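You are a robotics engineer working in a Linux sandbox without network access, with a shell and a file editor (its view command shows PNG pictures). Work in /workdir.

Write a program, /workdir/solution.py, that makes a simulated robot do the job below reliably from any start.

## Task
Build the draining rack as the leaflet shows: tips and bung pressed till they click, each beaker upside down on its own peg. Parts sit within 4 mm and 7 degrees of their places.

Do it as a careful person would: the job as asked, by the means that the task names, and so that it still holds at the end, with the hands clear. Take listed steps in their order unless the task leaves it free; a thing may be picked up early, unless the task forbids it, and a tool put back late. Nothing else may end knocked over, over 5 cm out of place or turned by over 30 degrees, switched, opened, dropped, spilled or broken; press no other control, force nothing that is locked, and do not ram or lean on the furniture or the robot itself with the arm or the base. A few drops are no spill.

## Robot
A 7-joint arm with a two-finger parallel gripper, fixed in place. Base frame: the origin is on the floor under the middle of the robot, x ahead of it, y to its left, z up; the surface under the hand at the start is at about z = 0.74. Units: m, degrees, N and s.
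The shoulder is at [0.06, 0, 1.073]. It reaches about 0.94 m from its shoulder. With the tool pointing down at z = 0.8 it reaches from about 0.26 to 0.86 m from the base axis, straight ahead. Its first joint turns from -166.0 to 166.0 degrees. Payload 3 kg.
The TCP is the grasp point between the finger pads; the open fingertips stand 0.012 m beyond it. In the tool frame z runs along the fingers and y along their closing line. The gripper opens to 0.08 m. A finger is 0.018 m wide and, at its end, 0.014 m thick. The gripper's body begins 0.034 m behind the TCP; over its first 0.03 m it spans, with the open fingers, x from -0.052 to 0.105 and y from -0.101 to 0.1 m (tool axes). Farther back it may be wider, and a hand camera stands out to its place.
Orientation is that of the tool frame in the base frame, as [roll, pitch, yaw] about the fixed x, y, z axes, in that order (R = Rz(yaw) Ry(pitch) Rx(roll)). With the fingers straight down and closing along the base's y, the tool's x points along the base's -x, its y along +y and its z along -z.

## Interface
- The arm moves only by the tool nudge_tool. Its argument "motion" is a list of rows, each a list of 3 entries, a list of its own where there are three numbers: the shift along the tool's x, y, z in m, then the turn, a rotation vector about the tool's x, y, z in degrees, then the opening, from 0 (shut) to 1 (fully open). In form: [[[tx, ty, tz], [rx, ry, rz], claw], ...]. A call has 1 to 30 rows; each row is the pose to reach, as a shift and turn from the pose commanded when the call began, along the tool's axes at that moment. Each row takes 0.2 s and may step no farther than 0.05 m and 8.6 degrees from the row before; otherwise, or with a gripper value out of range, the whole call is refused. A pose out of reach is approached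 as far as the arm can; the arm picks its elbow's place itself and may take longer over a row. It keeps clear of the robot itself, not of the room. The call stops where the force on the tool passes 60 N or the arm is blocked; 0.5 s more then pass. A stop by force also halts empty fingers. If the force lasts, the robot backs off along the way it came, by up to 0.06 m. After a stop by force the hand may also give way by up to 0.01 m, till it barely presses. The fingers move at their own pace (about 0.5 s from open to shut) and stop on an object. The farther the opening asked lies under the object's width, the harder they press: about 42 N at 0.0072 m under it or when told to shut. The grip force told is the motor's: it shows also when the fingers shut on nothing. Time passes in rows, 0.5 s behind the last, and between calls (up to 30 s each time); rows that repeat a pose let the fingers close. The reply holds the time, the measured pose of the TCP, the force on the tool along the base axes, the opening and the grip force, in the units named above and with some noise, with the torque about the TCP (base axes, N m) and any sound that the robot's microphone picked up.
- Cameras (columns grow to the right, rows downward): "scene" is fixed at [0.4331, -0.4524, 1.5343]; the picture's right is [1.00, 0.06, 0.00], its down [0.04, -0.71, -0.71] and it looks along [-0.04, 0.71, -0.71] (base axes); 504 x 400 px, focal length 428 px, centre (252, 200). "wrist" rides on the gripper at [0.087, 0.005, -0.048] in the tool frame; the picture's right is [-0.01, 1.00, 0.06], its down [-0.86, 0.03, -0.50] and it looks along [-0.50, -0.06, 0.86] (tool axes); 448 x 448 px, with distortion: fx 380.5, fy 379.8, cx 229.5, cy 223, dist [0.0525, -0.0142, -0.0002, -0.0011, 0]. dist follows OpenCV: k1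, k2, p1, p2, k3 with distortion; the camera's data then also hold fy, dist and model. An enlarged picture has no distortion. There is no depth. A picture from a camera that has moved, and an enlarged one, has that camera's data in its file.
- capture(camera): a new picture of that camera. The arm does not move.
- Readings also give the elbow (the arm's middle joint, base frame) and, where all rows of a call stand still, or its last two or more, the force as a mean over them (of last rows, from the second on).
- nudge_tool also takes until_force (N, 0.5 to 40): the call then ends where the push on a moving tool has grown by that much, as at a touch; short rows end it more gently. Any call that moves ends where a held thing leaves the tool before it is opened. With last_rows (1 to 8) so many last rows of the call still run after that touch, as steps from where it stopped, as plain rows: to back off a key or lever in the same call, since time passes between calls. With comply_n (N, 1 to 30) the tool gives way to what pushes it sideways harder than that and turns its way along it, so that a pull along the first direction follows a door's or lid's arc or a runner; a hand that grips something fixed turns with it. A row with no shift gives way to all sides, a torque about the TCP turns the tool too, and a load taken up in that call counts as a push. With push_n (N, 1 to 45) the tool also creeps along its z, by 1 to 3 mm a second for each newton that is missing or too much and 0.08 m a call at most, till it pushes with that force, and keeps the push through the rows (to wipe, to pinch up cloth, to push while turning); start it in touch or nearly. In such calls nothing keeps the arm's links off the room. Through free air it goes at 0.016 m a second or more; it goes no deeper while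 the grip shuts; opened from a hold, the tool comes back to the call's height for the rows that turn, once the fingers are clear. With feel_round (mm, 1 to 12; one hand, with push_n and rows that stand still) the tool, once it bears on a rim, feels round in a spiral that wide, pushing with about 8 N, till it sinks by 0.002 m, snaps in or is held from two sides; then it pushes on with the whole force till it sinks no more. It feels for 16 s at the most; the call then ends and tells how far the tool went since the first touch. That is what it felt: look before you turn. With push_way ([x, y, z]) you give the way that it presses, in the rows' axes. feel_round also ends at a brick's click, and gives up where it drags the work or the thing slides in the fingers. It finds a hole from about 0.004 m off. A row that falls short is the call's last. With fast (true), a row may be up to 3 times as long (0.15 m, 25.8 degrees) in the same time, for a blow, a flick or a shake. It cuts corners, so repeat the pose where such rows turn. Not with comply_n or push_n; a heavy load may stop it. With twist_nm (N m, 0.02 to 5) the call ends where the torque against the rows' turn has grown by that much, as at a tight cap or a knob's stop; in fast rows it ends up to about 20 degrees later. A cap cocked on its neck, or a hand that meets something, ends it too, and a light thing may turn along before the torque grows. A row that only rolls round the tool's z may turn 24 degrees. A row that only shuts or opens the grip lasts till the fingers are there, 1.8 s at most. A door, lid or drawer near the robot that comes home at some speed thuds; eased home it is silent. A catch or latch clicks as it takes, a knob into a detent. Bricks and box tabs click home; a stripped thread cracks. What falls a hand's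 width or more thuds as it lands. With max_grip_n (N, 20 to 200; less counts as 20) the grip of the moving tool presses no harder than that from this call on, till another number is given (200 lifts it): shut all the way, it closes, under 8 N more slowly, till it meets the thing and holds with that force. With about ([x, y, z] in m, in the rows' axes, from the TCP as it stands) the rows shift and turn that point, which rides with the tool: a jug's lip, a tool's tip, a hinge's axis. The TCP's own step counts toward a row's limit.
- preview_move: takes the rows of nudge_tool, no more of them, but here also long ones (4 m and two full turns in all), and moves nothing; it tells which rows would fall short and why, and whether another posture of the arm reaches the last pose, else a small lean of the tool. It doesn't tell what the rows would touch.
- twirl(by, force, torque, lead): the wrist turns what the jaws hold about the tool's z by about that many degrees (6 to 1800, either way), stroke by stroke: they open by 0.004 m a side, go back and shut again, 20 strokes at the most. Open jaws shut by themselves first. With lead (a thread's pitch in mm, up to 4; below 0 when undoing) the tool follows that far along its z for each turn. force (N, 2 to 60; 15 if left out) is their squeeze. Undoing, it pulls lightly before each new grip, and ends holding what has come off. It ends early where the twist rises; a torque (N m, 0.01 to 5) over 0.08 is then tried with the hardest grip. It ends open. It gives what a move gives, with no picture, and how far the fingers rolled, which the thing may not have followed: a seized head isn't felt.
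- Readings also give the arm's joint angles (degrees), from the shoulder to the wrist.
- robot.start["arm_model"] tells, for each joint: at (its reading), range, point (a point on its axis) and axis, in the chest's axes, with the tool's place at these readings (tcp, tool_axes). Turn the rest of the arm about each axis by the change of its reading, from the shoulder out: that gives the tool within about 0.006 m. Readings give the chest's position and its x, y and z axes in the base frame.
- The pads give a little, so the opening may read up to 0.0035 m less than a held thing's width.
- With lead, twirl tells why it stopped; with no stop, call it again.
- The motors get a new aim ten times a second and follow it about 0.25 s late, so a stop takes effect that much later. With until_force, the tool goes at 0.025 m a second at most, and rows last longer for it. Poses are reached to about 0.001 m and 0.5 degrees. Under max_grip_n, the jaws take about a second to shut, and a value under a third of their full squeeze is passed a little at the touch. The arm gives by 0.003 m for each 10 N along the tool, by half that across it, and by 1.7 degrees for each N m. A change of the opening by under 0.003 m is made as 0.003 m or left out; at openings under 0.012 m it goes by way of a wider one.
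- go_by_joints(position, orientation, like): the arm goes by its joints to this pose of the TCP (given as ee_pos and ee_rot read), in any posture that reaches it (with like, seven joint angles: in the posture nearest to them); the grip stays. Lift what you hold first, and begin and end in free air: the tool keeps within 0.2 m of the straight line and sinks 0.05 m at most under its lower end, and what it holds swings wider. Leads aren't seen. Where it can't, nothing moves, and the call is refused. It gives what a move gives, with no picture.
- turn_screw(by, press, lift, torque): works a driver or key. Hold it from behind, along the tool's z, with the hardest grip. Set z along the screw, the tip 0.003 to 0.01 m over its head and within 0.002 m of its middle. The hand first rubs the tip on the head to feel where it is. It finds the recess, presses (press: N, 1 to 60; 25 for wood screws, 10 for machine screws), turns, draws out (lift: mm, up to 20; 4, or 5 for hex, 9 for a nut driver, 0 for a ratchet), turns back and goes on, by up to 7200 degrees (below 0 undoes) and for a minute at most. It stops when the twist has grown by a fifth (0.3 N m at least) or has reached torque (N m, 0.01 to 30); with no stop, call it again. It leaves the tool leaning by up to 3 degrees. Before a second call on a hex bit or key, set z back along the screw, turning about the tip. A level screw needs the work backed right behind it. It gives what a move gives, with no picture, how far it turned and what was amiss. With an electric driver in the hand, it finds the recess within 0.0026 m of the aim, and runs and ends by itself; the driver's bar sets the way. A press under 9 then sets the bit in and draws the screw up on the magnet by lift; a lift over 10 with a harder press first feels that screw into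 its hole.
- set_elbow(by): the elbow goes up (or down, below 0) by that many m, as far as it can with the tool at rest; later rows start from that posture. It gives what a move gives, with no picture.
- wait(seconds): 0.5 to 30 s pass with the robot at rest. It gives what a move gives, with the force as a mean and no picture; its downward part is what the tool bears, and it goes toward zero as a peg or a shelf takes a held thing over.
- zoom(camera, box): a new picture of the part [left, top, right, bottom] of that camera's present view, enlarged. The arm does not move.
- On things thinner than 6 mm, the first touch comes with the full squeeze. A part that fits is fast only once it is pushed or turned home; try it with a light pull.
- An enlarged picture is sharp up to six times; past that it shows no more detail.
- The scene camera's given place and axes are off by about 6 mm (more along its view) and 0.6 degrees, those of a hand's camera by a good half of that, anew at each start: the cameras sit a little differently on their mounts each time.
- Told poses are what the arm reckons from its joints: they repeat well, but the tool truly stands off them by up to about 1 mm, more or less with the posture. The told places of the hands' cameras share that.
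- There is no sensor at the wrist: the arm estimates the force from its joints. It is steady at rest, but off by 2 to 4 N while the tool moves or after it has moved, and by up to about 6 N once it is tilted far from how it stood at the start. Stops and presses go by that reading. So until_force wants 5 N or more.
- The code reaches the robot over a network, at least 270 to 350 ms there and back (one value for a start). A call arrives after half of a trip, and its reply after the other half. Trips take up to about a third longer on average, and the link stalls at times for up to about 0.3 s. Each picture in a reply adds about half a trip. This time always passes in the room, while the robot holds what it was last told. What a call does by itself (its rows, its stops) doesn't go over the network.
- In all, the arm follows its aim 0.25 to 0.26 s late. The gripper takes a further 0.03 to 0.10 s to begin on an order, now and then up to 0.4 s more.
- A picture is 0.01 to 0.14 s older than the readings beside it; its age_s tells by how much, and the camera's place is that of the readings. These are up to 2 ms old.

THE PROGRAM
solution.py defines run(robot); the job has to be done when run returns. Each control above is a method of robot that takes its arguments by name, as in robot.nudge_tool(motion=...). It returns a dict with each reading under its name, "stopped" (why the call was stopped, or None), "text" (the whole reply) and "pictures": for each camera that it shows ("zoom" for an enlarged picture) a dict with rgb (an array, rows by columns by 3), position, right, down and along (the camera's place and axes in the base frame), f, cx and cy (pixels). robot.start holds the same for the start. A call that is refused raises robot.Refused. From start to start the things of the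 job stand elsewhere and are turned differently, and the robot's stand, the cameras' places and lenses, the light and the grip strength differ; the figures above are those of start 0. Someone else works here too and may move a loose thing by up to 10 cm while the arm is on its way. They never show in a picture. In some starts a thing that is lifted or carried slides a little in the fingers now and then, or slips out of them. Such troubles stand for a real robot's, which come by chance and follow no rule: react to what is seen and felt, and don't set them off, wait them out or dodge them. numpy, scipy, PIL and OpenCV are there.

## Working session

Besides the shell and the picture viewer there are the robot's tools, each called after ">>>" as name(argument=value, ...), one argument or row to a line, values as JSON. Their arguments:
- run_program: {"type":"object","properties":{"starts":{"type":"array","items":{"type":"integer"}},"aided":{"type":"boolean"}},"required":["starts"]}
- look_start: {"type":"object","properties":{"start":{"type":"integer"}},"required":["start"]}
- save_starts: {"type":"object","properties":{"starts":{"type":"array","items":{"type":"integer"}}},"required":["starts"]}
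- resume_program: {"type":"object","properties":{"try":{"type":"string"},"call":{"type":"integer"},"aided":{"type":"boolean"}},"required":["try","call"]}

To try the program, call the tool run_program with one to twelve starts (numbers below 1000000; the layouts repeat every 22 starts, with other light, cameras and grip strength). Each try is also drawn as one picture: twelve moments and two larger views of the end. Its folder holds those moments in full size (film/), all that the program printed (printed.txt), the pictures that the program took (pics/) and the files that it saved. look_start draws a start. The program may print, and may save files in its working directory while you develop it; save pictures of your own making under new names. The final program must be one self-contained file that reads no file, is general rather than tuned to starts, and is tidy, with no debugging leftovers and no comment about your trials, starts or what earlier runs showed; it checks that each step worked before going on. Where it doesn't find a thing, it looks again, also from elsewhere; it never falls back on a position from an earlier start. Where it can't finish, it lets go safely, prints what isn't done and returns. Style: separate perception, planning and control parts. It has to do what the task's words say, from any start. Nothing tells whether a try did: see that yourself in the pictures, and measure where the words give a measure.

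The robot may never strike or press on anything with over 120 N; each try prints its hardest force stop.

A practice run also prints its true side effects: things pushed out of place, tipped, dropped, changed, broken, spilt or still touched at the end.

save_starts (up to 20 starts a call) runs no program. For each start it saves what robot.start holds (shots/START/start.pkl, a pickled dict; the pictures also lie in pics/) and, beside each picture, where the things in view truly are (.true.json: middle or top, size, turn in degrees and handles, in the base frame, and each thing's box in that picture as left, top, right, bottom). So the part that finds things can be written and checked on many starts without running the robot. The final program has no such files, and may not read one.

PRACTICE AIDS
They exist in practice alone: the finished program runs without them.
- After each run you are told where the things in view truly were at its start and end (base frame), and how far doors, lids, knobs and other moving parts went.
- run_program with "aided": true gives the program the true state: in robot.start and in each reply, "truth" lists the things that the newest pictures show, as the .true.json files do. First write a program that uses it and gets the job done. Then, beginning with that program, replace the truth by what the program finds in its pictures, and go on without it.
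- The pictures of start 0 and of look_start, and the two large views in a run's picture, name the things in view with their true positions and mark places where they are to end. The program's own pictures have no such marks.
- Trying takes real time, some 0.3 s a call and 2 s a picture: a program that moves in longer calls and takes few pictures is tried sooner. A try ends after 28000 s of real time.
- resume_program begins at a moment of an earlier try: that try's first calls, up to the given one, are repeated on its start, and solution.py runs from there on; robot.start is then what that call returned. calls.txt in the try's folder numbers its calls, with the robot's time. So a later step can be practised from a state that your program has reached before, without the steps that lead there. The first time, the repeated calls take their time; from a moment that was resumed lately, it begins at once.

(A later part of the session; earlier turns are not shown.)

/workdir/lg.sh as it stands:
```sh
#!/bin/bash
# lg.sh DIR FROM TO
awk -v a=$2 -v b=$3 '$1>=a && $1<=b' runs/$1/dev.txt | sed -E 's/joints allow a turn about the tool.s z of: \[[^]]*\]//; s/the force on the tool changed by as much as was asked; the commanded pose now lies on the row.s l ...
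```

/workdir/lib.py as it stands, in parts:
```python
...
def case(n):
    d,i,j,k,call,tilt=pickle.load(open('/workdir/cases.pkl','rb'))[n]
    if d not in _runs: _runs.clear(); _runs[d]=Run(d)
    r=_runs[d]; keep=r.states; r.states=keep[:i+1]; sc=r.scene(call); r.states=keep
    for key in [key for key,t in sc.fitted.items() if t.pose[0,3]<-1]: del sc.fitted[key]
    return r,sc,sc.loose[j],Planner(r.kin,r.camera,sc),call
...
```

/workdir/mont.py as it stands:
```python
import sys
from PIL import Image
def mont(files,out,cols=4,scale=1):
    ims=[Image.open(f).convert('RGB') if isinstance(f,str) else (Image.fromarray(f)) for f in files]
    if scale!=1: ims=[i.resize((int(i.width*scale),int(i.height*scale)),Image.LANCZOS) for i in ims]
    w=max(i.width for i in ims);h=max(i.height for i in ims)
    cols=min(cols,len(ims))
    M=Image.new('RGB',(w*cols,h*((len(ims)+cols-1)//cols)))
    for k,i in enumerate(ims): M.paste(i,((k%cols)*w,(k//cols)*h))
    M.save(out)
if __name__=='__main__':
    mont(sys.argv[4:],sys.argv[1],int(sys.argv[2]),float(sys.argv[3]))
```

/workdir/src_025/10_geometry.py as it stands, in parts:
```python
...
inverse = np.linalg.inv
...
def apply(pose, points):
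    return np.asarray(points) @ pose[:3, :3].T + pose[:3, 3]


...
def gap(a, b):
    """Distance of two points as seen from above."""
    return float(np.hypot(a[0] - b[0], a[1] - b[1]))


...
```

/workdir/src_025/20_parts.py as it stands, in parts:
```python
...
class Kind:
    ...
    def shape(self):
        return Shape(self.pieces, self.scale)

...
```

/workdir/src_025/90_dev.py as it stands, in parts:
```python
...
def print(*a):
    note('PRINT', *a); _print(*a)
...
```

View /tmp/s.png

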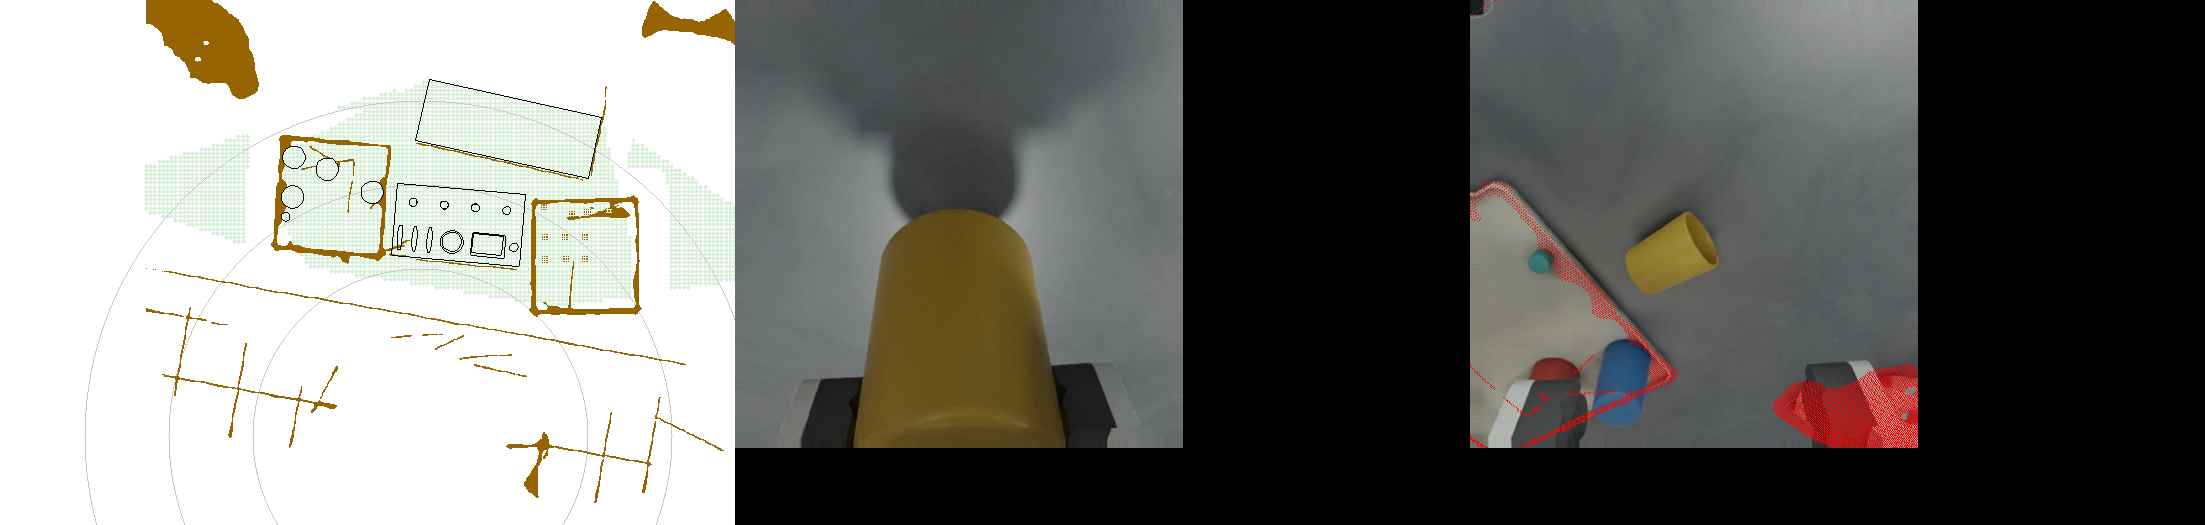

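```bash
cd /workdir && cat cases.py vc.py vp.py; cp cases.pkl cases_023.pkl; python3 cases.py 'runs/024*' | tr '\n' ';' | cut -c1-3500
```

```text
from lib import *
import re
# collect the scenes in which a part is astray at next_move
C=[]
for d in sorted(sum((glob.glob(a) for a in sys.argv[1:]),[])):
    r=Run(d); seen=[]
    for i,st in enumerate(r.states):
        for j,(k,p,h) in enumerate(st['loose']):
            tilt=angle_between(p[:3,2],Z)
            if tilt>15 and not any(k==k2 and gap(p[:3,3],p2)<.04 for k2,p2 in seen):
                seen.append((k,p[:3,3])); C.append((os.path.basename(d),i,j,k,st['n'],tilt))
pickle.dump(C,open('cases.pkl','wb')); print(len(C))
for n,c in enumerate(C): print(n,c[0][9:],c[3],c[4],'%.0f'%c[5],end=' | ')
from lib import *
ims=[]
for n in map(int,sys.argv[2:]):
    r,sc,p,pl,call=case(n)
    vs=[r.view(m) for m in [m for m in r.shots if m<=call][-4:]]
    v=max(vs,key=lambda v:len(surface_pixels(p,v,sc.things([p]))))
    ims.append(label(cv2.resize(draw(v,[p],1),None,fx=.75,fy=.75,interpolation=cv2.INTER_AREA),'%d %s'%(n,p.kind.name)))
save('/tmp/s.png',ims,int(sys.argv[1]))
from lib import *
ims=[]
for n in map(int,sys.argv[2:]):
    r,sc,p,pl,call=case(n); ims.append(label(plan_view(sc,p),n))
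save('/tmp/p.png',ims,int(sys.argv[1]))
71;0 11 insert 360 99 | 1 11 tip 587 89 | 2 12 dish 76 90 | 3 12 hoop 301 100 | 4 12 hoop 327 87 | 5 12 pot 401 91 | 6 12 pot 460 90 | 7 12 pot 485 91 | 8 12 peg 574 93 | 9 12 tip 772 176 | 10 12 tip 798 90 | 11 13 peg 362 94 | 12 13 beaker 619 178 | 13 13 beaker 675 95 | 14 14 hoop 195 99 | 15 14 pot 316 90 | 16 14 pot 341 91 | 17 14 insert 407 102 | 18 14 peg 573 84 | 19 14 beaker 839 94 | 20 23 dish 74 178 | 21 23 bung 149 89 | 22 23 bung 176 91 | 23 23 peg 742 94 | 24 23 peg 742 93 | 25 23 insert 832 109 | 26 23 insert 880 100 | 27 23 peg 880 92 | 28 23 peg 961 92 | 29 23 peg 1135 93 | 30 24 dish 72 20 | 31 24 hoop 278 100 | 32 24 pot 352 73 | 33 24 pot 398 91 | 34 24 pot 423 90 | 35 24 peg 687 92 | 36 24 peg 713 92 | 37 25 grate 130 17 | 38 25 hoop 219 86 | 39 25 peg 219 93 | 40 25 hoop 244 87 | 41 26 bung 116 89 | 42 26 hoop 322 121 | 43 26 hoop 350 86 | 44 26 insert 421 99 | 45 26 insert 446 100 | 46 27 bung 115 93 | 47 27 hoop 594 16 | 48 27 pot 682 98 | 49 27 pot 707 90 | 50 27 pot 732 90 | 51 27 peg 892 87 | 52 28 bung 89 91 | 53 28 hoop 276 88 | 54 28 hoop 305 85 | 55 28 pot 411 90 | 56 28 pot 471 90 | 57 28 peg 583 92 | 58 28 peg 609 93 | 59 28 tip 756 179 | 60 28 tip 785 90 | 61 29 insert 328 109 | 62 29 tip 603 88 | 63 29 tip 631 92 | 64 30 hoop 170 97 | 65 30 hoop 217 85 | 66 30 hoop 282 88 | 67 30 peg 468 101 | 68 30 peg 493 93 | 69 30 beaker 728 93 | 70 30 beaker 753 93 | 
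```

```bash
cd /workdir && python3 vc.py 4 8 11 28 39 51 14 31 47 2 20 41 19; cp /tmp/s.png /tmp/s1.png; python3 - <<'EOF'
from lib import *
import shutil
def go(ns):
  for n in ns:
    r,sc,p,pl,call=case(n); L=sc.leaflet.pose; ax=L[:3,0]; out=-np.cross(Z,ax)
    ends=apply(p.pose,[0*Z,p.shape.high*Z]); rk=inverse(sc.rack.pose)
    print(n,p.kind.name,'to leaflet',(ends-L[:3,3])@out*1000,'along',(ends-L[:3,3])@ax*1000,'rack',np.int32(apply(rk,ends)[:,:2]*1000).ravel(),'r %.2f'%gap(p.middle,sc.shoulder))
go([8,11,28,39,51,14,31,19])
shutil.copy('cases.pkl','cases_024.pkl'); shutil.copy('cases_023.pkl','cases.pkl'); go([10,17,24,43,50,28,35,39,8]); shutil.copy('cases_024.pkl','cases.pkl')
EOF
```

```text
8 peg to leaflet [44.07 27.02] along [ 44.74 -50.63] rack [152 101  59 129] r 0.70
11 peg to leaflet [ 2.21 45.98] along [ -46.35 -138.75] rack [-209  198 -162  107] r 0.77
28 peg to leaflet [ 9.62 55.71] along [ -83.   -166.51] rack [ 89 150   5 106] r 0.73
39 peg to leaflet [37.66 22.23] along [ 76.19 -15.5 ] rack [192 148 102 171] r 0.65
51 peg to leaflet [ 6.68 21.44] along [ 16.67 -81.14] rack [126 156  28 140] r 0.76
14 hoop to leaflet [183.26 169.16] along [184.89  92.19] rack [-49 210 -64 118] r 0.60
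31 hoop to leaflet [248.94 254.18] along [129.58  39.48] rack [ 74 308  64 218] r 0.50
19 beaker to leaflet [-60.     7.65] along [-382.03 -364.88] rack [-301 -352 -233 -336] r 0.86
10 peg to leaflet [51.49 56.9 ] along [-116.09 -218.19] rack [100 109  -1 103] r 0.66
17 peg to leaflet [ 8.11 13.91] along [92.53 -0.13] rack [208 174 115 177] r 0.66
24 peg to leaflet [ 8.2  22.99] along [-144.74 -242.58] rack [ -33  157 -131  139] r 0.74
43 peg to leaflet [51.17 21.05] along [-120.76 -209.29] rack [112 125  20 141] r 0.67
50 peg to leaflet [ -88.78 -115.12] along [314.31 215.66] rack [488 217 396 261] r 0.89
28 beaker to leaflet [48.22 52.93] along [-210.07 -142.86] rack [-98 115 -31 113] r 0.71
35 beaker to leaflet [-85.69 -61.36] along [-401.48 -341.58] rack [-190 -494 -179 -430] r 0.89
39 beaker to leaflet [209.85 214.93] along [-160.46 -222.3 ] rack [ -41   20 -100    1] r 0.49
8 pot to leaflet [19.56 27.81] along [-150.23 -232.1 ] rack [ 66 140 -15 132] r 0.70
```

View /tmp/s1.png

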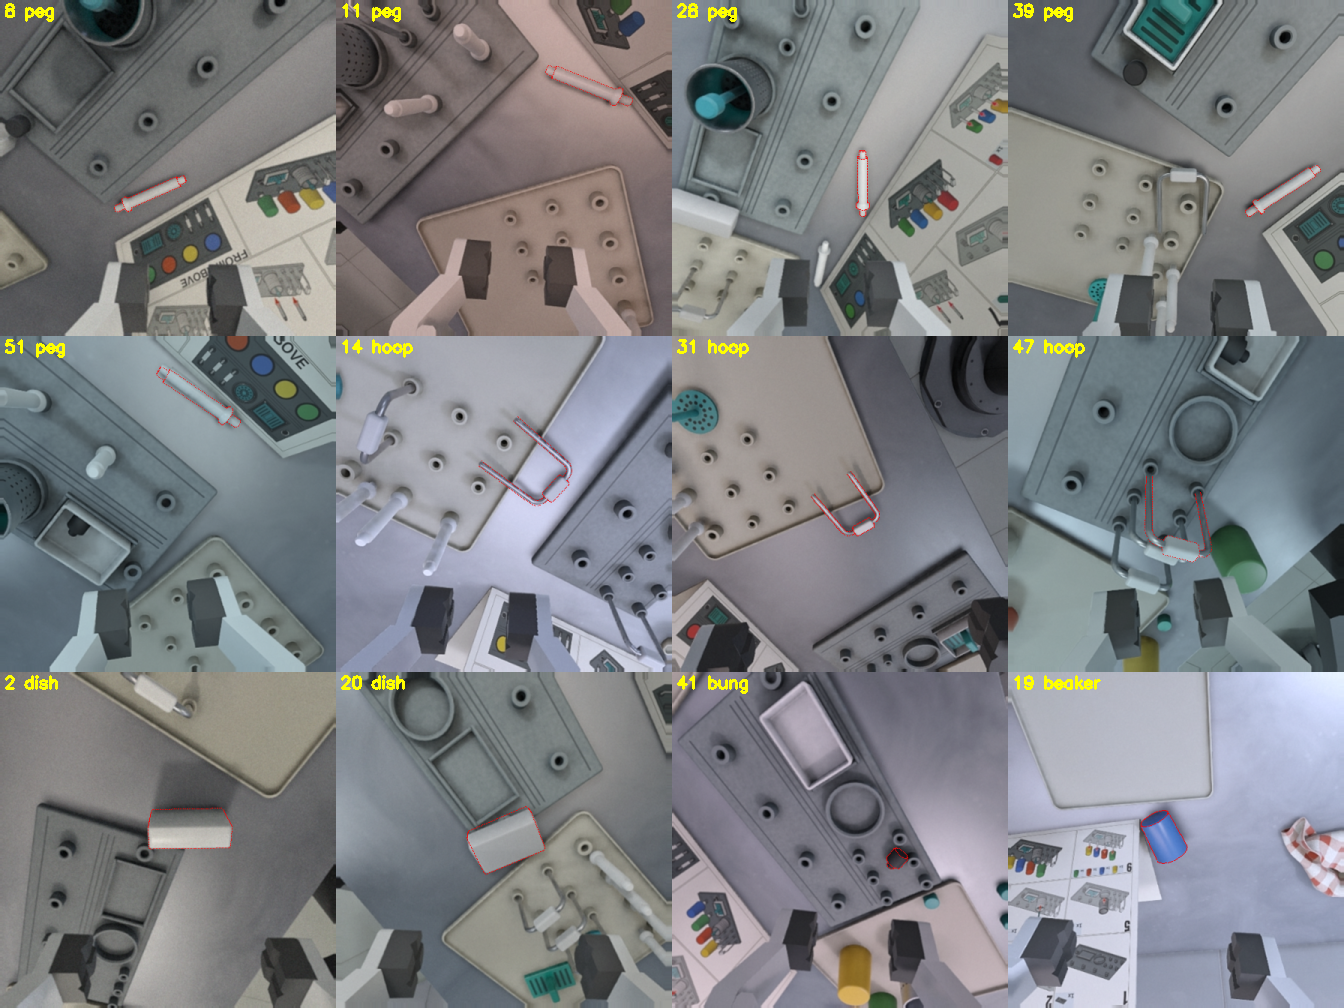

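```bash
cd /workdir && (timeout 500 python3 t_case.py 14 31 47 19 > /tmp/a.txt 2>&1 & timeout 500 python3 t_case.py 2 20 41 > /tmp/b.txt 2>&1; wait; cat /tmp/a.txt /tmp/b.txt); python3 vp.py 2 14 31
```

```text
14 hoop t99 ~- NOROOM 39s
31 hoop t100 ~- NOROOM 15s
47 hoop t16 NOROOM 0s
19 beaker t94 ~5.7 NOROOM 12s
2 dish t90 ~7.8 NOROOM 13s
20 dish t178 ~7.9 NOROOM 13s
41 bung t89 ~7.3 NOROOM 200s
```

View /tmp/p.png

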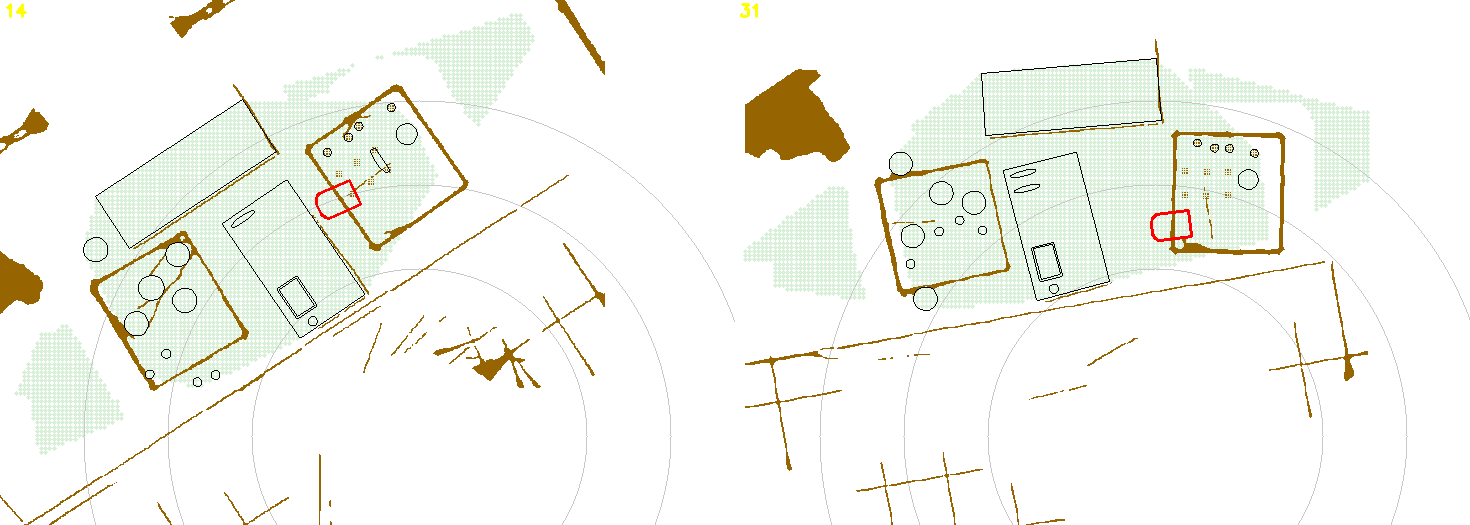

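```bash
cd /workdir && for s in 18 38 39 41 46; do n=$(grep "the force on the to" runs/025_start$s/dev.txt | head -1 | awk '{print $1}'); grep TAKE runs/025_start$s/dev.txt | awk -v n=$n '$1<n {k=$3} END {print "==", k}'; ./lg.sh 025_start$s $((n-4)) $((n+1)) | grep -v "hand\|rack\|peg" | cut -c1-135; done
```

```text
== tip
376 > nudge 8 {'until_force': 7} t753 [617.8 267.1 875.9] F [1.3 -2.1 1.9] w17.9 g46 j3 -16 stopped in row 6: TOUCH
376 touch [0.5 0.7 7.1] [-0. -0.1 -0.2]
377 > nudge 3 t754 [618.2 266.5 874.6] F [0.2 -1.8 11.5] w17.9 g46 j3 -16
378 > nudge 3 t756 [619.4 267.2 873. ] F [-0.5 -1.7 19.4] w17.9 g46 j3 -16
379 > nudge 3 t757 [618.4 267.6 871.8] F [-0.3 -2.3 28.7] w17.9 g46 j3 -16
380 > nudge 3 t759 [618.8 266.6 868.4] F [-1.2 -2.4 2.7] w17.9 g46 j3 -16 heard: snap stopped in row 3: the force on the tool passed it
381 > nudge 1 t760 [618.7 266.7 868.4] F [-0.6 -2.4 3.2] w17.9 g46 j3 -16
381 pressed [1.4 0.3 -0.4] [0.3 -0.5 -0.2] True
== tip
466 > nudge 8 {'until_force': 7} t924 [587.4 108.1 878.5] F [1.4 2.4 3.3] w19.5 g22 j3 -20 stopped in row 6: TOUCH
466 touch [1.2 -0.5 7. ] [0.2 -0.2 -0.2]
467 > nudge 3 t926 [587.5 108.6 877. ] F [2.2 2.1 10.8] w19.5 g22 j3 -20
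468 > nudge 3 t927 [588.3 108.9 875.4] F [0.4 1.8 21.1] w19.5 g22 j3 -20
469 > nudge 3 t928 [588.5 108.7 874.7] F [0.2 2.1 27.7] w19.5 g22 j3 -20
470 > nudge 3 t930 [587.4 108.3 870.5] F [0.6 2.5 2.7] w19.5 g22 j3 -19 heard: snap stopped in row 3: the force on the tool passed its 
471 > nudge 1 t931 [587.4 108.1 870.6] F [0.4 2.6 2. ] w19.5 g23 j3 -19
471 pressed [1.2 -0.5 -0.9] [0.4 -0.3 -0.1] True
== tip
419 > nudge 8 {'until_force': 7} t854 [406.9 322.5 865. ] F [1.2 -0.3 3.7] w19.2 g34 j3 -3 stopped in row 7: TOUCH
419 touch [0.6 1.1 6.9] [0.1 -0.3 0.2]
420 > nudge 3 t856 [407.2 323.2 863.8] F [0.6 -1. 13.8] w19.2 g34 j3 -3
421 > nudge 3 t857 [408.6 323.2 862. ] F [-0.3 0. 23.6] w19.2 g34 j3 -3
422 > nudge 3 t859 [407.4 322.7 861.7] F [-0.4 0.5 30.5] w19.2 g34 j3 -3
423 > nudge 3 t860 [406.6 322.3 857.4] F [0.3 0.1 1.9] w18.9 g34 j3 -2 heard: snap stopped in row 3: the force on the tool passed its l
424 > nudge 1 t862 [406.8 322.3 857.3] F [-0.3 -0.1 2.1] w18.9 g34 j3 -2
424 pressed [0.5 0.9 -0.8] [0.4 -0.3 0.4] True
== tip
450 > nudge 8 {'until_force': 7} t894 [605. -130.1 857.3] F [-1.8 -1.5 3.1] w18.2 g24 j3 -11 stopped in row 6: TOUCH
450 touch [0.1 -0.1 7.5] [-0.1 -0.2 0.1]
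451 > nudge 3 t896 [605.6 -130.2 855.8] F [-0.3 -0.6 11.1] w18.2 g24 j3 -11
452 > nudge 3 t897 [606.1 -130.4 853.3] F [-1.6 -0.8 18.6] w18.2 g24 j3 -11
453 > nudge 3 t898 [605.5 -130.4 852.4] F [-1.3 -0.9 26.3] w18.2 g24 j3 -11
454 > nudge 3 t900 [604.9 -130.6 848.6] F [0.3 -1.9 -0.3] w18.2 g24 j3 -11 heard: snap stopped in row 3: the force on the tool passed i
455 > nudge 1 t901 [605. -130.6 848.6] F [0.1 -2.3 -1. ] w18.2 g24 j3 -11
455 pressed [0.1 -0.6 -1.2] [0. -0.7 0.1] True
== tip
412 > nudge 8 {'until_force': 7} t846 [612.6 201.3 860.8] F [-0.2 0.3 3. ] w18.6 g53 j3 4 stopped in row 6: TOUCH
412 touch [0.2 -0.2 7.9] [-0.1 0. -0.2]
413 > nudge 3 t847 [613.4 201.6 859.5] F [1.5 -0.6 10.1] w18.6 g53 j3 4
414 > nudge 3 t848 [614.2 202.5 858.9] F [-0.2 -0.3 19.9] w18.6 g53 j3 4
415 > nudge 3 t850 [614.6 201.9 857. ] F [0.5 0.9 28.5] w18.6 g53 j3 4
416 > nudge 3 t852 [611.4 201.4 852.6] F [-1.6 -0.4 2.1] w18.6 g53 j3 4 heard: snap stopped in row 3: the force on the tool passed its 
417 > nudge 1 t853 [611.5 201.4 852.6] F [-1.6 -0.4 0.5] w18.6 g53 j3 4
417 pressed [-0.9 -0.1 -0.3] [0.2 -0.6 -0.2] True
```

```bash
cd /workdir && ls && wc -l src/* && cat build.py sub.py && cat src/70_job.py
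```

```text
build.py
cal0.py
cal4.pkl
cals.pkl
cals2.pkl
cases.pkl
cases.py
cases_023.pkl
cases_024.pkl
col0.py
drop.py
ev.py
finals.py
hands.py
kin0.py
leaf0.py
leaf1.py
lg.sh
lib.py
meas2.py
meas_base.py
meas_parts.py
mont.py
nw.py
pics
pr_head.py
presses.py
probe_lib.py
runs
shapes0.py
shots
show.py
solution.py
src
src_013
src_014
src_020
src_025
src_pre24
start0
sub.py
t47.py
t_bump.py
t_cal.py
t_case.py
t_det.py
t_fall.py
t_false.py
t_feat.py
t_h.py
t_hold.py
t_hold2.py
t_hold3.py
t_leaf.py
t_leaf2.py
t_leaf3.py
t_map.py
t_near.py
t_plan.py
t_rack.py
t_rng.py
t_room.py
t_scene.py
t_sur.py
t_sur2.py
touches.py
vc.py
verify.py
vis0.py
vp.py
   219 src/10_geometry.py
   167 src/20_parts.py
   443 src/30_vision.py
   364 src/40_scene.py
   440 src/50_planning.py
   107 src/60_control.py
   465 src/70_job.py
    74 src/90_dev.py
  2279 total
import glob,sys
dev='final' not in sys.argv
parts=[open(f).read().rstrip()+'\n' for f in sorted(glob.glob('/workdir/src/[1-%s]*.py'%('9' if dev else '8')))]
s='\n\n'.join(parts)
if not dev: s=''.join(l for l in s.splitlines(True) if not l.rstrip().endswith('# DEV'))
for a in sys.argv[1:]:
    if a.endswith('.py'): s+='\n'+open(a).read()
compile(s,'solution.py','exec');open('/workdir/solution.py','w').write(s);print(len(s.splitlines()),'lines')
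def sub(p,a,b):
    p='/workdir/src/'+p if not p.startswith('/') else p
    import glob; p=glob.glob(p+'*')[0]
    s=open(p).read(); assert s.count(a)==1,(p,s.count(a),a); open(p,'w').write(s.replace(a,b))
def between(p,a,z,b):
    import glob; p=glob.glob('/workdir/src/'+p+'*')[0]
    s=open(p).read(); assert s.count(a)==1,(p,s.count(a),a); i=s.index(a); j=s.index(z,i+1) if z else len(s); open(p,'w').write(s[:i]+b+s[j:])
# ======================================================================================
# The job
# ======================================================================================

ROUGH_LEVEL = 0.74
ATTEMPTS = 7


class Job:
    def __init__(self, robot):
        self.camera = Camera(robot.start)
        self.arm = Arm(robot, self.camera)
        self.kinematics = self.arm.kinematics
        self.scene = self.planner = self.held = self.plan = self.grip_view = None
        self.lost = []

    # Moving

    def travel(self, goal):
        """Goes to the goal over everything in the way."""
        body = body_points(max(self.arm.opening, self.arm.width), self.held)
        by_joints = not self.held and abs(self.arm.reading["joint angles"][2]) > 10 and self.planner.is_free(goal)
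        legs = self.planner.route(self.arm.aim, goal, body, 55 if by_joints else 20)
        if legs is None:
            raise Setback("there is no free way for the arm")
        if by_joints and legs:
            if difference(self.arm.aim, legs[0][0])[0] > MM:
                self.arm.move(legs[0][0])
            for leg in legs:
                self.arm.swing(leg)
            if difference(self.arm.aim, goal)[0] > MM:
                self.arm.move(goal)
        else:
            self.arm.move(*itertools.chain(*legs), goal)

    # Looking

    def sweep(self, bearings, radius, distance, tilt):
        """Yields views from high above, along an arc round the shoulder."""
        for bearing in bearings:
            target = (self.kinematics.shoulder + radius * toward(bearing)) * (1, 1, 0) + Z * ROUGH_LEVEL
            joints = self.kinematics.solve(looking_at(self.camera, target, bearing, tilt, distance))
            if joints is not None:
                self.arm.swing(self.kinematics.path(self.arm.reading["joint angles"], joints))
                yield self.arm.look()

    def overlook(self, bearing):
        return [*self.sweep(bearing + np.arange(-60, 61, 20), 0.48, 0.44, 10),
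                *self.sweep(bearing + np.arange(48, -49, -16), 0.76, 0.48, 25)]

    def look_round(self, place, sides=(-75, 0, 75), nearest=0.36):
        """Views of a place from several sides."""
        views, bearing = [], heading(place - self.scene.shoulder)
        target = np.r_[place[:2], self.scene.level + 0.03]
        for yaw in sides:
            poses = (looking_at(self.camera, target, bearing + share * yaw, tilt, distance) for share, distance, tilt
                     in itertools.product((1, 0.6), np.arange(nearest, 0.55, 0.05), (26, 18, 34)))
            pose = next((pose for pose in poses if self.planner.is_free(pose, self.held)), None)
            if pose is not None:
                self.travel(pose)
                views.append(self.arm.look())
        return views

    def look_from_side(self, part, unlike):
        side = self.planner.viewpoint(part, unlike)
        if side is None:
            return []
        self.travel(side)
        return [self.arm.look()]

    def survey(self):
        """Finds the rack, calibrates the camera on it, and finds the leaflet and all parts."""
        self.arm.opening = FULL_OPENING
        self.arm.move(shifted(self.arm.aim, Z * max(ROUGH_LEVEL + 0.38 - self.arm.aim[2, 3], 0)))
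        search = itertools.chain(self.sweep((25, 50, 0, -25, 75), 0.54, 0.48, 12),
                                 self.sweep(range(100, -81, -20), 0.45, 0.45, 5),
                                 self.sweep(range(-75, 101, 15), 0.68, 0.48, 20))
        sighting = next(filter(None, (spot_rack(view, ROUGH_LEVEL) for view in search)), None)
        if not sighting:
            raise Setback("the rack's base is nowhere to be seen")
        bearing = heading(sighting[0][:3, 3] - self.kinematics.shoulder)
        views = []
        for offset in 0, 8, -8:
            views += self.overlook(bearing + offset)
            self.camera.learn_cast(views)
            if self.take_bearings(views, []):
                break
        else:
            raise Setback("the rack's base or the leaflet can't be made out")
        close = []
        for yaw, tilt, distance in (-85, 35, 0.3), (0, 42, 0.32), (0, 0, 0.28), (85, 35, 0.3), (170, 25, 0.3):
            pose = looking_at(self.camera, self.scene.rack.middle, bearing + yaw, tilt, distance)
            if self.planner.is_free(pose):
                self.travel(pose)
                close.append(self.arm.look())
        self.take_bearings(views, close)
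        for anyhow in False, True:
            self.search(views + close, anyhow)
        self.scene.remember(views)

    def take_bearings(self, views, close):
        """Sets up the scene if the views show the rack and the leaflet; tells whether they do."""
        found = calibrate(self.camera, views + close, ROUGH_LEVEL)
        if found:
            scene = Scene(*found, self.kinematics.shoulder)
            scene.find_leaflet(views)
            if scene.leaflet:
                self.scene, self.planner = scene, Planner(self.kinematics, self.camera, scene)
        return self.scene is not None

    def search(self, views, anyhow):
        """Finds the missing parts all over the table; a find counts once it has been seen from other sides, too."""
        scene, checked = self.scene, []
        known, spots = scene.loose, scene.spots(scene.rack.middle, 0.75 if anyhow else 0.65)
        for _ in range(4):
            scene.loose = list(known)
            scene.find_parts(views, spots, anyhow)
            places = hubs([part.middle for part in scene.loose[len(known):]], checked, 0.18)
            if not places:
                break
            views = views + [view for place in places for view in self.look_round(place, (-75, 75))]
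            checked += places

    def search_everywhere(self):
        scene = self.scene
        bearing = heading(scene.rack.middle - scene.shoulder)
        self.travel(looking_at(self.camera, scene.rack.middle, bearing, 10, 0.48))
        self.arm.grip(FULL_OPENING)
        views = self.overlook(bearing)
        scene.find_rack(views)
        scene.drop_absent(views)
        self.search(views, anyhow=True)

    def search_near(self, place):
        """Looks round a place for whatever parts are missing."""
        scene, views = self.scene, self.look_round(place, (-120, -40, 40, 120), 0.3)
        scene.track_rack(views)
        reach = max([0.15] + [gap(part.middle, place) + 0.05 for part in scene.drop_absent(views)])
        scene.find_parts(views, scene.spots(place, reach), anyhow=True)

    def lose(self, part):
        """Has a loose part looked for anew."""
        self.scene.loose.remove(part)
        self.lost.append(part)

    def find_lost(self):
        """Looks for what has gone astray: near where it was last, and then everywhere."""
        places, self.lost = hubs([part.middle for part in self.lost], [], 0.05), []
        for place in places:
            if self.scene.missing():
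                self.search_near(place)
        if places and self.scene.missing():
            self.search_everywhere()

    def find_rack(self):
        if not self.scene.find_rack([view.without(self.held) for view in self.look_round(self.scene.rack.middle)]):
            raise Setback("the rack's base can't be made out")

    def check_still_there(self, part, views):
        there = self.scene.update(part, views)
        absent = self.scene.drop_absent(views[-1:])
        if not there and part in self.scene.loose:
            self.scene.loose.remove(part)
            absent.append(part)
        self.scene.phantoms += [part] * (not there)
        if absent:
            self.lost += absent
            raise Setback(f"the {absent[0].kind.name} is no longer where it was")

    def inspect(self, part):
        views = [self.arm.look(), *self.look_from_side(part, self.arm.aim)]
        if gap(part.middle, self.scene.rack.middle) < 0.18:
            self.scene.track_rack(views)
        self.check_still_there(part, views)

    # Handling

    def take(self, plan):
        """Has a close look at the part, grips it and lifts it."""
        arm, part = self.arm, plan.part

        def above():
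            tool = part.pose @ plan.grip
            return shifted(tool, Z * (part.corners[:, 2].max() + 0.045 - tool[2, 3]))

        views = self.look_from_side(part, above())
        if part.fallen:
            views += self.look_from_side(part, arm.aim)
        arm.opening = plan.width + PLAY
        self.travel(above())
        views.append(arm.look())
        self.check_still_there(part, views)
        plan = self.planner.transfer(part, plan.goal, like=arm.aim)
        if not plan:
            raise Setback(f"there is no room to grip the {part.kind.name}")
        arm.opening, tool = plan.width + PLAY, part.pose @ plan.grip
        if difference(arm.aim, above())[1] > 3 or difference(arm.aim, above())[0] > 5 * MM:
            self.travel(above())
        arm.move(above(), shifted(above(), -Z * 0.025), speed=0.08)
        if not arm.follow([tool], speed=0.025, until_force=8):
            self.scene.add_bumps(apply(arm.pose, finger_points(arm.opening, FINGERTIP)))
            self.lose(part)
            raise Setback(f"the fingers met something on their way to the {part.kind.name}")
        self.grip_view = arm.look()
        self.check_still_there(part, views + [self.grip_view])
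        self.grasp(plan)
        arm.move(shifted(arm.aim, Z * 0.03), speed=0.06)
        self.check_hold()

    def grasp(self, plan):
        """Shuts the fingers, and sees by their opening that they have the part and nothing else."""
        arm, part = self.arm, plan.part
        arm.grip(0, max_grip_n=part.kind.squeeze)
        if not -4.5 * MM < arm.width - plan.width < (2.5 if part.fallen else 1.2) * MM:
            self.lose(part)
            if arm.width > plan.width:
                self.scene.add_bumps(apply(arm.pose, finger_points(arm.width, FINGERTIP)))
            if arm.width < 1 * MM and part.fallen:
                self.scene.phantoms.append(part)
            arm.grip(max(arm.width, plan.width) + PLAY)
            raise Setback(f"the fingers didn't get hold of the {part.kind.name}")
        held = inverse(arm.pose) @ part.pose
        held = turned(held, np.degrees(np.cross(held[:3, :3] @ plan.grip[:3, 1], Y)), 0 * Z)
        self.scene.loose.remove(part)
        self.held, self.plan = replace(part, pose=shifted(held, -Y * (held @ plan.grip)[1, 3])), plan

    def holds(self):
        return self.arm.width > max(self.plan.width - 5.5 * MM, 0.4 * MM)

    def check_hold(self):
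        """Sees how the part sits in the hand now, and returns the view past it."""
        view = self.arm.look()
        if not self.holds():
            raise Setback(f"the {self.held.kind.name} has slipped out of the fingers")
        self.held = track_held(self.held, view, self.plan.part, self.grip_view)
        return view.without(self.held)

    def bring_over_seat(self, number):
        """Holds the part just over its seat, by sight; returns the tool's pose for when it is home."""
        arm, scene, kind = self.arm, self.scene, self.held.kind
        clearance = Z * (kind.depth * kind.mm + 0.015)
        spin, slant, just_found, lean = None, None, False, np.zeros(3)
        for _ in range(6):
            if slant is None or angle_between(slant, self.held.pose[:3, 2]) > 3:
                end = self.planner.reorient(self.held, scene.seat(kind, number), self.plan.width)
                if end is None:
                    raise Setback(f"the {kind.name} can't be fitted as it sits in the hand")
                spin, slant = inverse(scene.seat(kind, number)) @ end, self.held.pose[:3, 2]
            self.travel(shifted(scene.seat(kind, number, lean) @ spin @ inverse(self.held.pose), clearance))
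            view = self.check_hold()
            if not (scene.track_rack([view]) or just_found):
                self.find_rack()
                slant, just_found = None, True
                continue
            if kind.name == "tip":
                lean = scene.peg_lean(number, view)
            home = scene.seat(kind, number, lean) @ spin @ inverse(self.held.pose)
            distance, angle = difference(shifted(home, clearance), arm.aim)
            if distance < 4 * MM and angle < 3:
                return home
        raise Setback(f"the {kind.name} can't be lined up with its seat")

    def press_home(self, short):
        """Presses the held part down what it is short of its seat; tells whether it clicked.

        The bung must not slip between the pads once it is down, as the fingers are just over the rack then.
        """
        arm, kind = self.arm, self.held.kind
        force = LIGHT_PRESS if not kind.pressed else FIRM_PRESS if self.plan.part.fallen else HARD_PRESS
        if kind.name == "bung":
            return arm.press(force, short + MM, short - 1.5 * MM, min(0.7 * arm.reading["finger_force"], FIRM_PRESS))
        return arm.press(force, short + 4 * MM, np.inf if kind.clicks else short - 0.5 * MM)

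    def insert(self, number):
        """Lowers the held part into its seat and presses it home; tells whether it clicked."""
        arm, kind = self.arm, self.held.kind
        depth = kind.depth * kind.mm
        for _ in range(4):
            home = self.bring_over_seat(number)
            rim = home[2, 3] + depth - 2.5 * MM
            arm.move(shifted(home, Z * (depth + 11 * MM)), speed=0.06)
            arm.follow([shifted(home, -Z * 7 * MM)], speed=0.025, until_force=7)
            note('touch', dpose(home, arm.pose))  # DEV
            if self.holds() and arm.pose[2, 3] > rim and not kind.clicks:
                arm.feel_for_hole()
                note('felt', dpose(home, arm.pose))  # DEV
            short, clicked = arm.pose[2, 3] - home[2, 3], arm.clicked
            if self.holds() and (kind.clicks or arm.pose[2, 3] < rim) and (kind.pressed or short > 2 * MM):
                clicked = self.press_home(short)
                note('pressed', dpose(home, arm.pose), clicked)  # DEV
            if clicked or arm.pose[2, 3] < rim:
                return clicked
            arm.move(shifted(arm.pose, Z * 0.015), speed=0.04)
            self.check_hold()
        raise Setback(f"the {kind.name} doesn't go into its seat")

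    def press_from_above(self, part):
        """Presses on a part in its seat with the shut fingers; tells whether it clicked."""
        arm, tool = self.arm, self.planner.fingertips_on(part)
        arm.grip(0)
        self.travel(shifted(tool, Z * 0.015))
        arm.follow([shifted(tool, -Z * 0.016)], speed=0.025, until_force=7)
        clicked = arm.press(HARD_PRESS, part.kind.depth * part.kind.mm)
        part.pose = shifted(part.pose, Z * (arm.pose - tool)[2, 3])
        arm.move(shifted(arm.aim, Z * 0.04), speed=0.08)
        arm.grip(0.03)
        return clicked

    def let_go(self):
        """Opens the fingers and lifts the hand clear; returns the part where it was left."""
        arm, part = self.arm, self.held.moved(self.arm.pose)
        arm.grip(self.plan.width + PLAY)
        self.held = None
        self.scene.loose.append(part)
        arm.move(shifted(arm.aim, Z * max(part.corners[:, 2].max() + 0.05 - arm.aim[2, 3], 0.03)), speed=0.08)
        return part

    def set_down(self, pose, anyhow=False):
        """Puts the held part on the table, or back in its holder, and sees how it has come to rest."""
        arm = self.arm
        for _ in range(3):
            self.travel(shifted(pose @ inverse(self.held.pose), Z * 0.03))
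            self.check_hold()
            tool = pose @ inverse(self.held.pose)
            if difference(shifted(tool, Z * 0.03), arm.aim)[0] < 2 * MM:
                break
        lowest = -5 * MM if self.plan.part.fallen else -20 * MM
        touched = not arm.follow([shifted(tool, Z * rise) for rise in (0.025, lowest)], speed=0.025, until_force=6)
        if not (touched or self.plan.part.fallen):
            raise Setback(f"the {self.held.kind.name} didn't touch down")
        note('down', dpose(tool, arm.pose))  # DEV
        if (arm.pose - tool)[2, 3] > 7 * MM:
            if not anyhow:
                self.scene.add_bumps(self.held.moved(tool).middle * (1, 1, 0) + Z * (self.scene.level + 12 * MM))
                raise Setback(f"something is in the way where the {self.held.kind.name} was to stand")
            if not (self.held.kind.stands or self.plan.part.fallen):
                arm.feel_for_hole()
        part = self.let_go()
        if self.plan.part.fallen or part.tilt > 15:
            self.lose(part)
            self.find_lost()
        else:
            self.inspect(part)

    def free_hand(self):
        """Lifts the hand off whatever it is at, and puts back what it still holds."""
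        arm = self.arm
        if self.held and not self.holds():
            self.lost.append(self.held.moved(arm.pose))
            self.held = None
            arm.grip(self.plan.width + PLAY)
        arm.move(shifted(arm.aim, Z * 0.04), speed=0.06)
        if self.held:
            self.check_hold()
            self.set_down(self.planner.way_back(self.held, self.plan), anyhow=True)

    # The steps

    def choose(self, pairs):
        """Of parts with seat numbers the easiest, with the plan for it, which is None if there is no room."""
        best = (*pairs[0], None)
        for part, number in pairs:
            limit = best[2].cost - 0.3 if best[2] else np.inf
            if plan := self.planner.transfer(part, Seat(self.scene.seat(part.kind, number)), limit=limit):
                best = part, number, plan
        return best

    def next_move(self, kind, detours):
        """The next transfer for a kind of part, those astray first; with the seat's number unless it is a detour."""
        scene = self.scene
        if kind in scene.missing():
            self.search_everywhere()
        if kind in scene.missing():
            raise Setback(f"a {kind.name} is nowhere to be seen")
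        for astray in True, False:
            if pairs := [pair for pair in scene.pairs(kind) if scene.astray(pair[0]) == astray]:
                part, number, plan = self.choose(pairs)
                goal, cost = Seat(scene.seat(kind, number)), plan.cost if plan else np.inf
                if detour := detours and self.planner.detour(part, goal, cost):
                    return detour, None
                if plan:
                    return plan, number
        self.lose(part)
        raise Setback(f"there is no room to grip the {kind.name}")

    def fetch(self, kind):
        """Makes room, stands up what has fallen and takes the next part; returns the number of its seat."""
        for moves in itertools.count():
            plan, number = self.next_move(kind, detours=moves < 5)
            self.take(plan)
            if number is not None:
                return number
            self.set_down(self.plan.end)

    def fit_next(self, kind):
        """Fits one more part of a kind, and sees that it sits."""
        scene, clicked = self.scene, False
        part, number = scene.entered(kind)
        if not part:
            number = self.fetch(kind)
            clicked = self.insert(number)
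            part = self.let_go()
        self.inspect(part)
        if kind.pressed and scene.entered(kind)[0] is part and (kind.clicks > clicked or not scene.sits(part, number)):
            note('TOP PRESS', np.array(scene.misfit(part, number)) * (1000, 1000, 1), clicked)  # DEV
            clicked |= self.press_from_above(part)
            self.inspect(part)
        note('SEATED', kind.name, number, scene.sits(part, number), 'q %.2f' % part.quality, np.array(scene.misfit(part, number)) * (1000, 1000, 1), 'tilt %.1f' % part.tilt)  # DEV
        if not clicked and not (scene.sits(part, number) and (part.quality > GOOD_QUALITY or not kind.clicks)):
            self.lose(part)
            raise Setback(f"the {kind.name} doesn't sit right")
        scene.accept(part, number)

    def persist(self, kind):
        """Fits one more part of a kind, recovering from setbacks."""
        for attempt in range(ATTEMPTS):
            try:
                if attempt:
                    self.free_hand()
                self.find_lost()
                return self.fit_next(kind)
            except Setback as setback:
                print(f"Setback at the {kind.name}: {setback}")
        raise Setback(f"the {kind.name} can't be fitted")

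    def build(self):
        """Takes the leaflet's steps in their order, looks the rack over, and makes good what has come off."""
        self.survey()
        scene = self.scene
        for again in range(3):
            if again:
                scene.review(self.look_round(scene.rack.middle))
            if not self.undone():
                break
            for kind in scene.kinds.values():
                while scene.open_seats(kind):
                    self.persist(kind)

    def withdraw(self):
        """Leaves the work with an empty hand; what can't be put back is let go where it touches down."""
        try:
            self.free_hand()
        except Setback:
            if self.held:
                self.arm.follow([shifted(self.arm.aim, Z * (self.scene.level - self.arm.aim[2, 3]))],
                                speed=0.025, until_force=6)
                self.arm.grip(self.plan.width + PLAY)
        self.arm.follow([shifted(self.arm.aim, Z * max(ROUGH_LEVEL + 0.3 - self.arm.aim[2, 3], 0))], speed=0.08)

    def undone(self):
        if not self.scene:
            return [kind.name for kind in PARTS]
        return [f"{kind.name} {number + 1} of {len(kind.seats)}"
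                for kind in self.scene.kinds.values() for number in self.scene.open_seats(kind)]


def run(robot):
    job = Job(robot)
    try:
        job.build()
    except Exception as reason:
        isinstance(reason, Setback) or print(traceback.format_exc()[-900:])  # DEV
        print(f"Stopping: {reason}")
        job.withdraw()
    print("Not done: " + ", ".join(job.undone()) if job.undone() else "The rack is built.")
```

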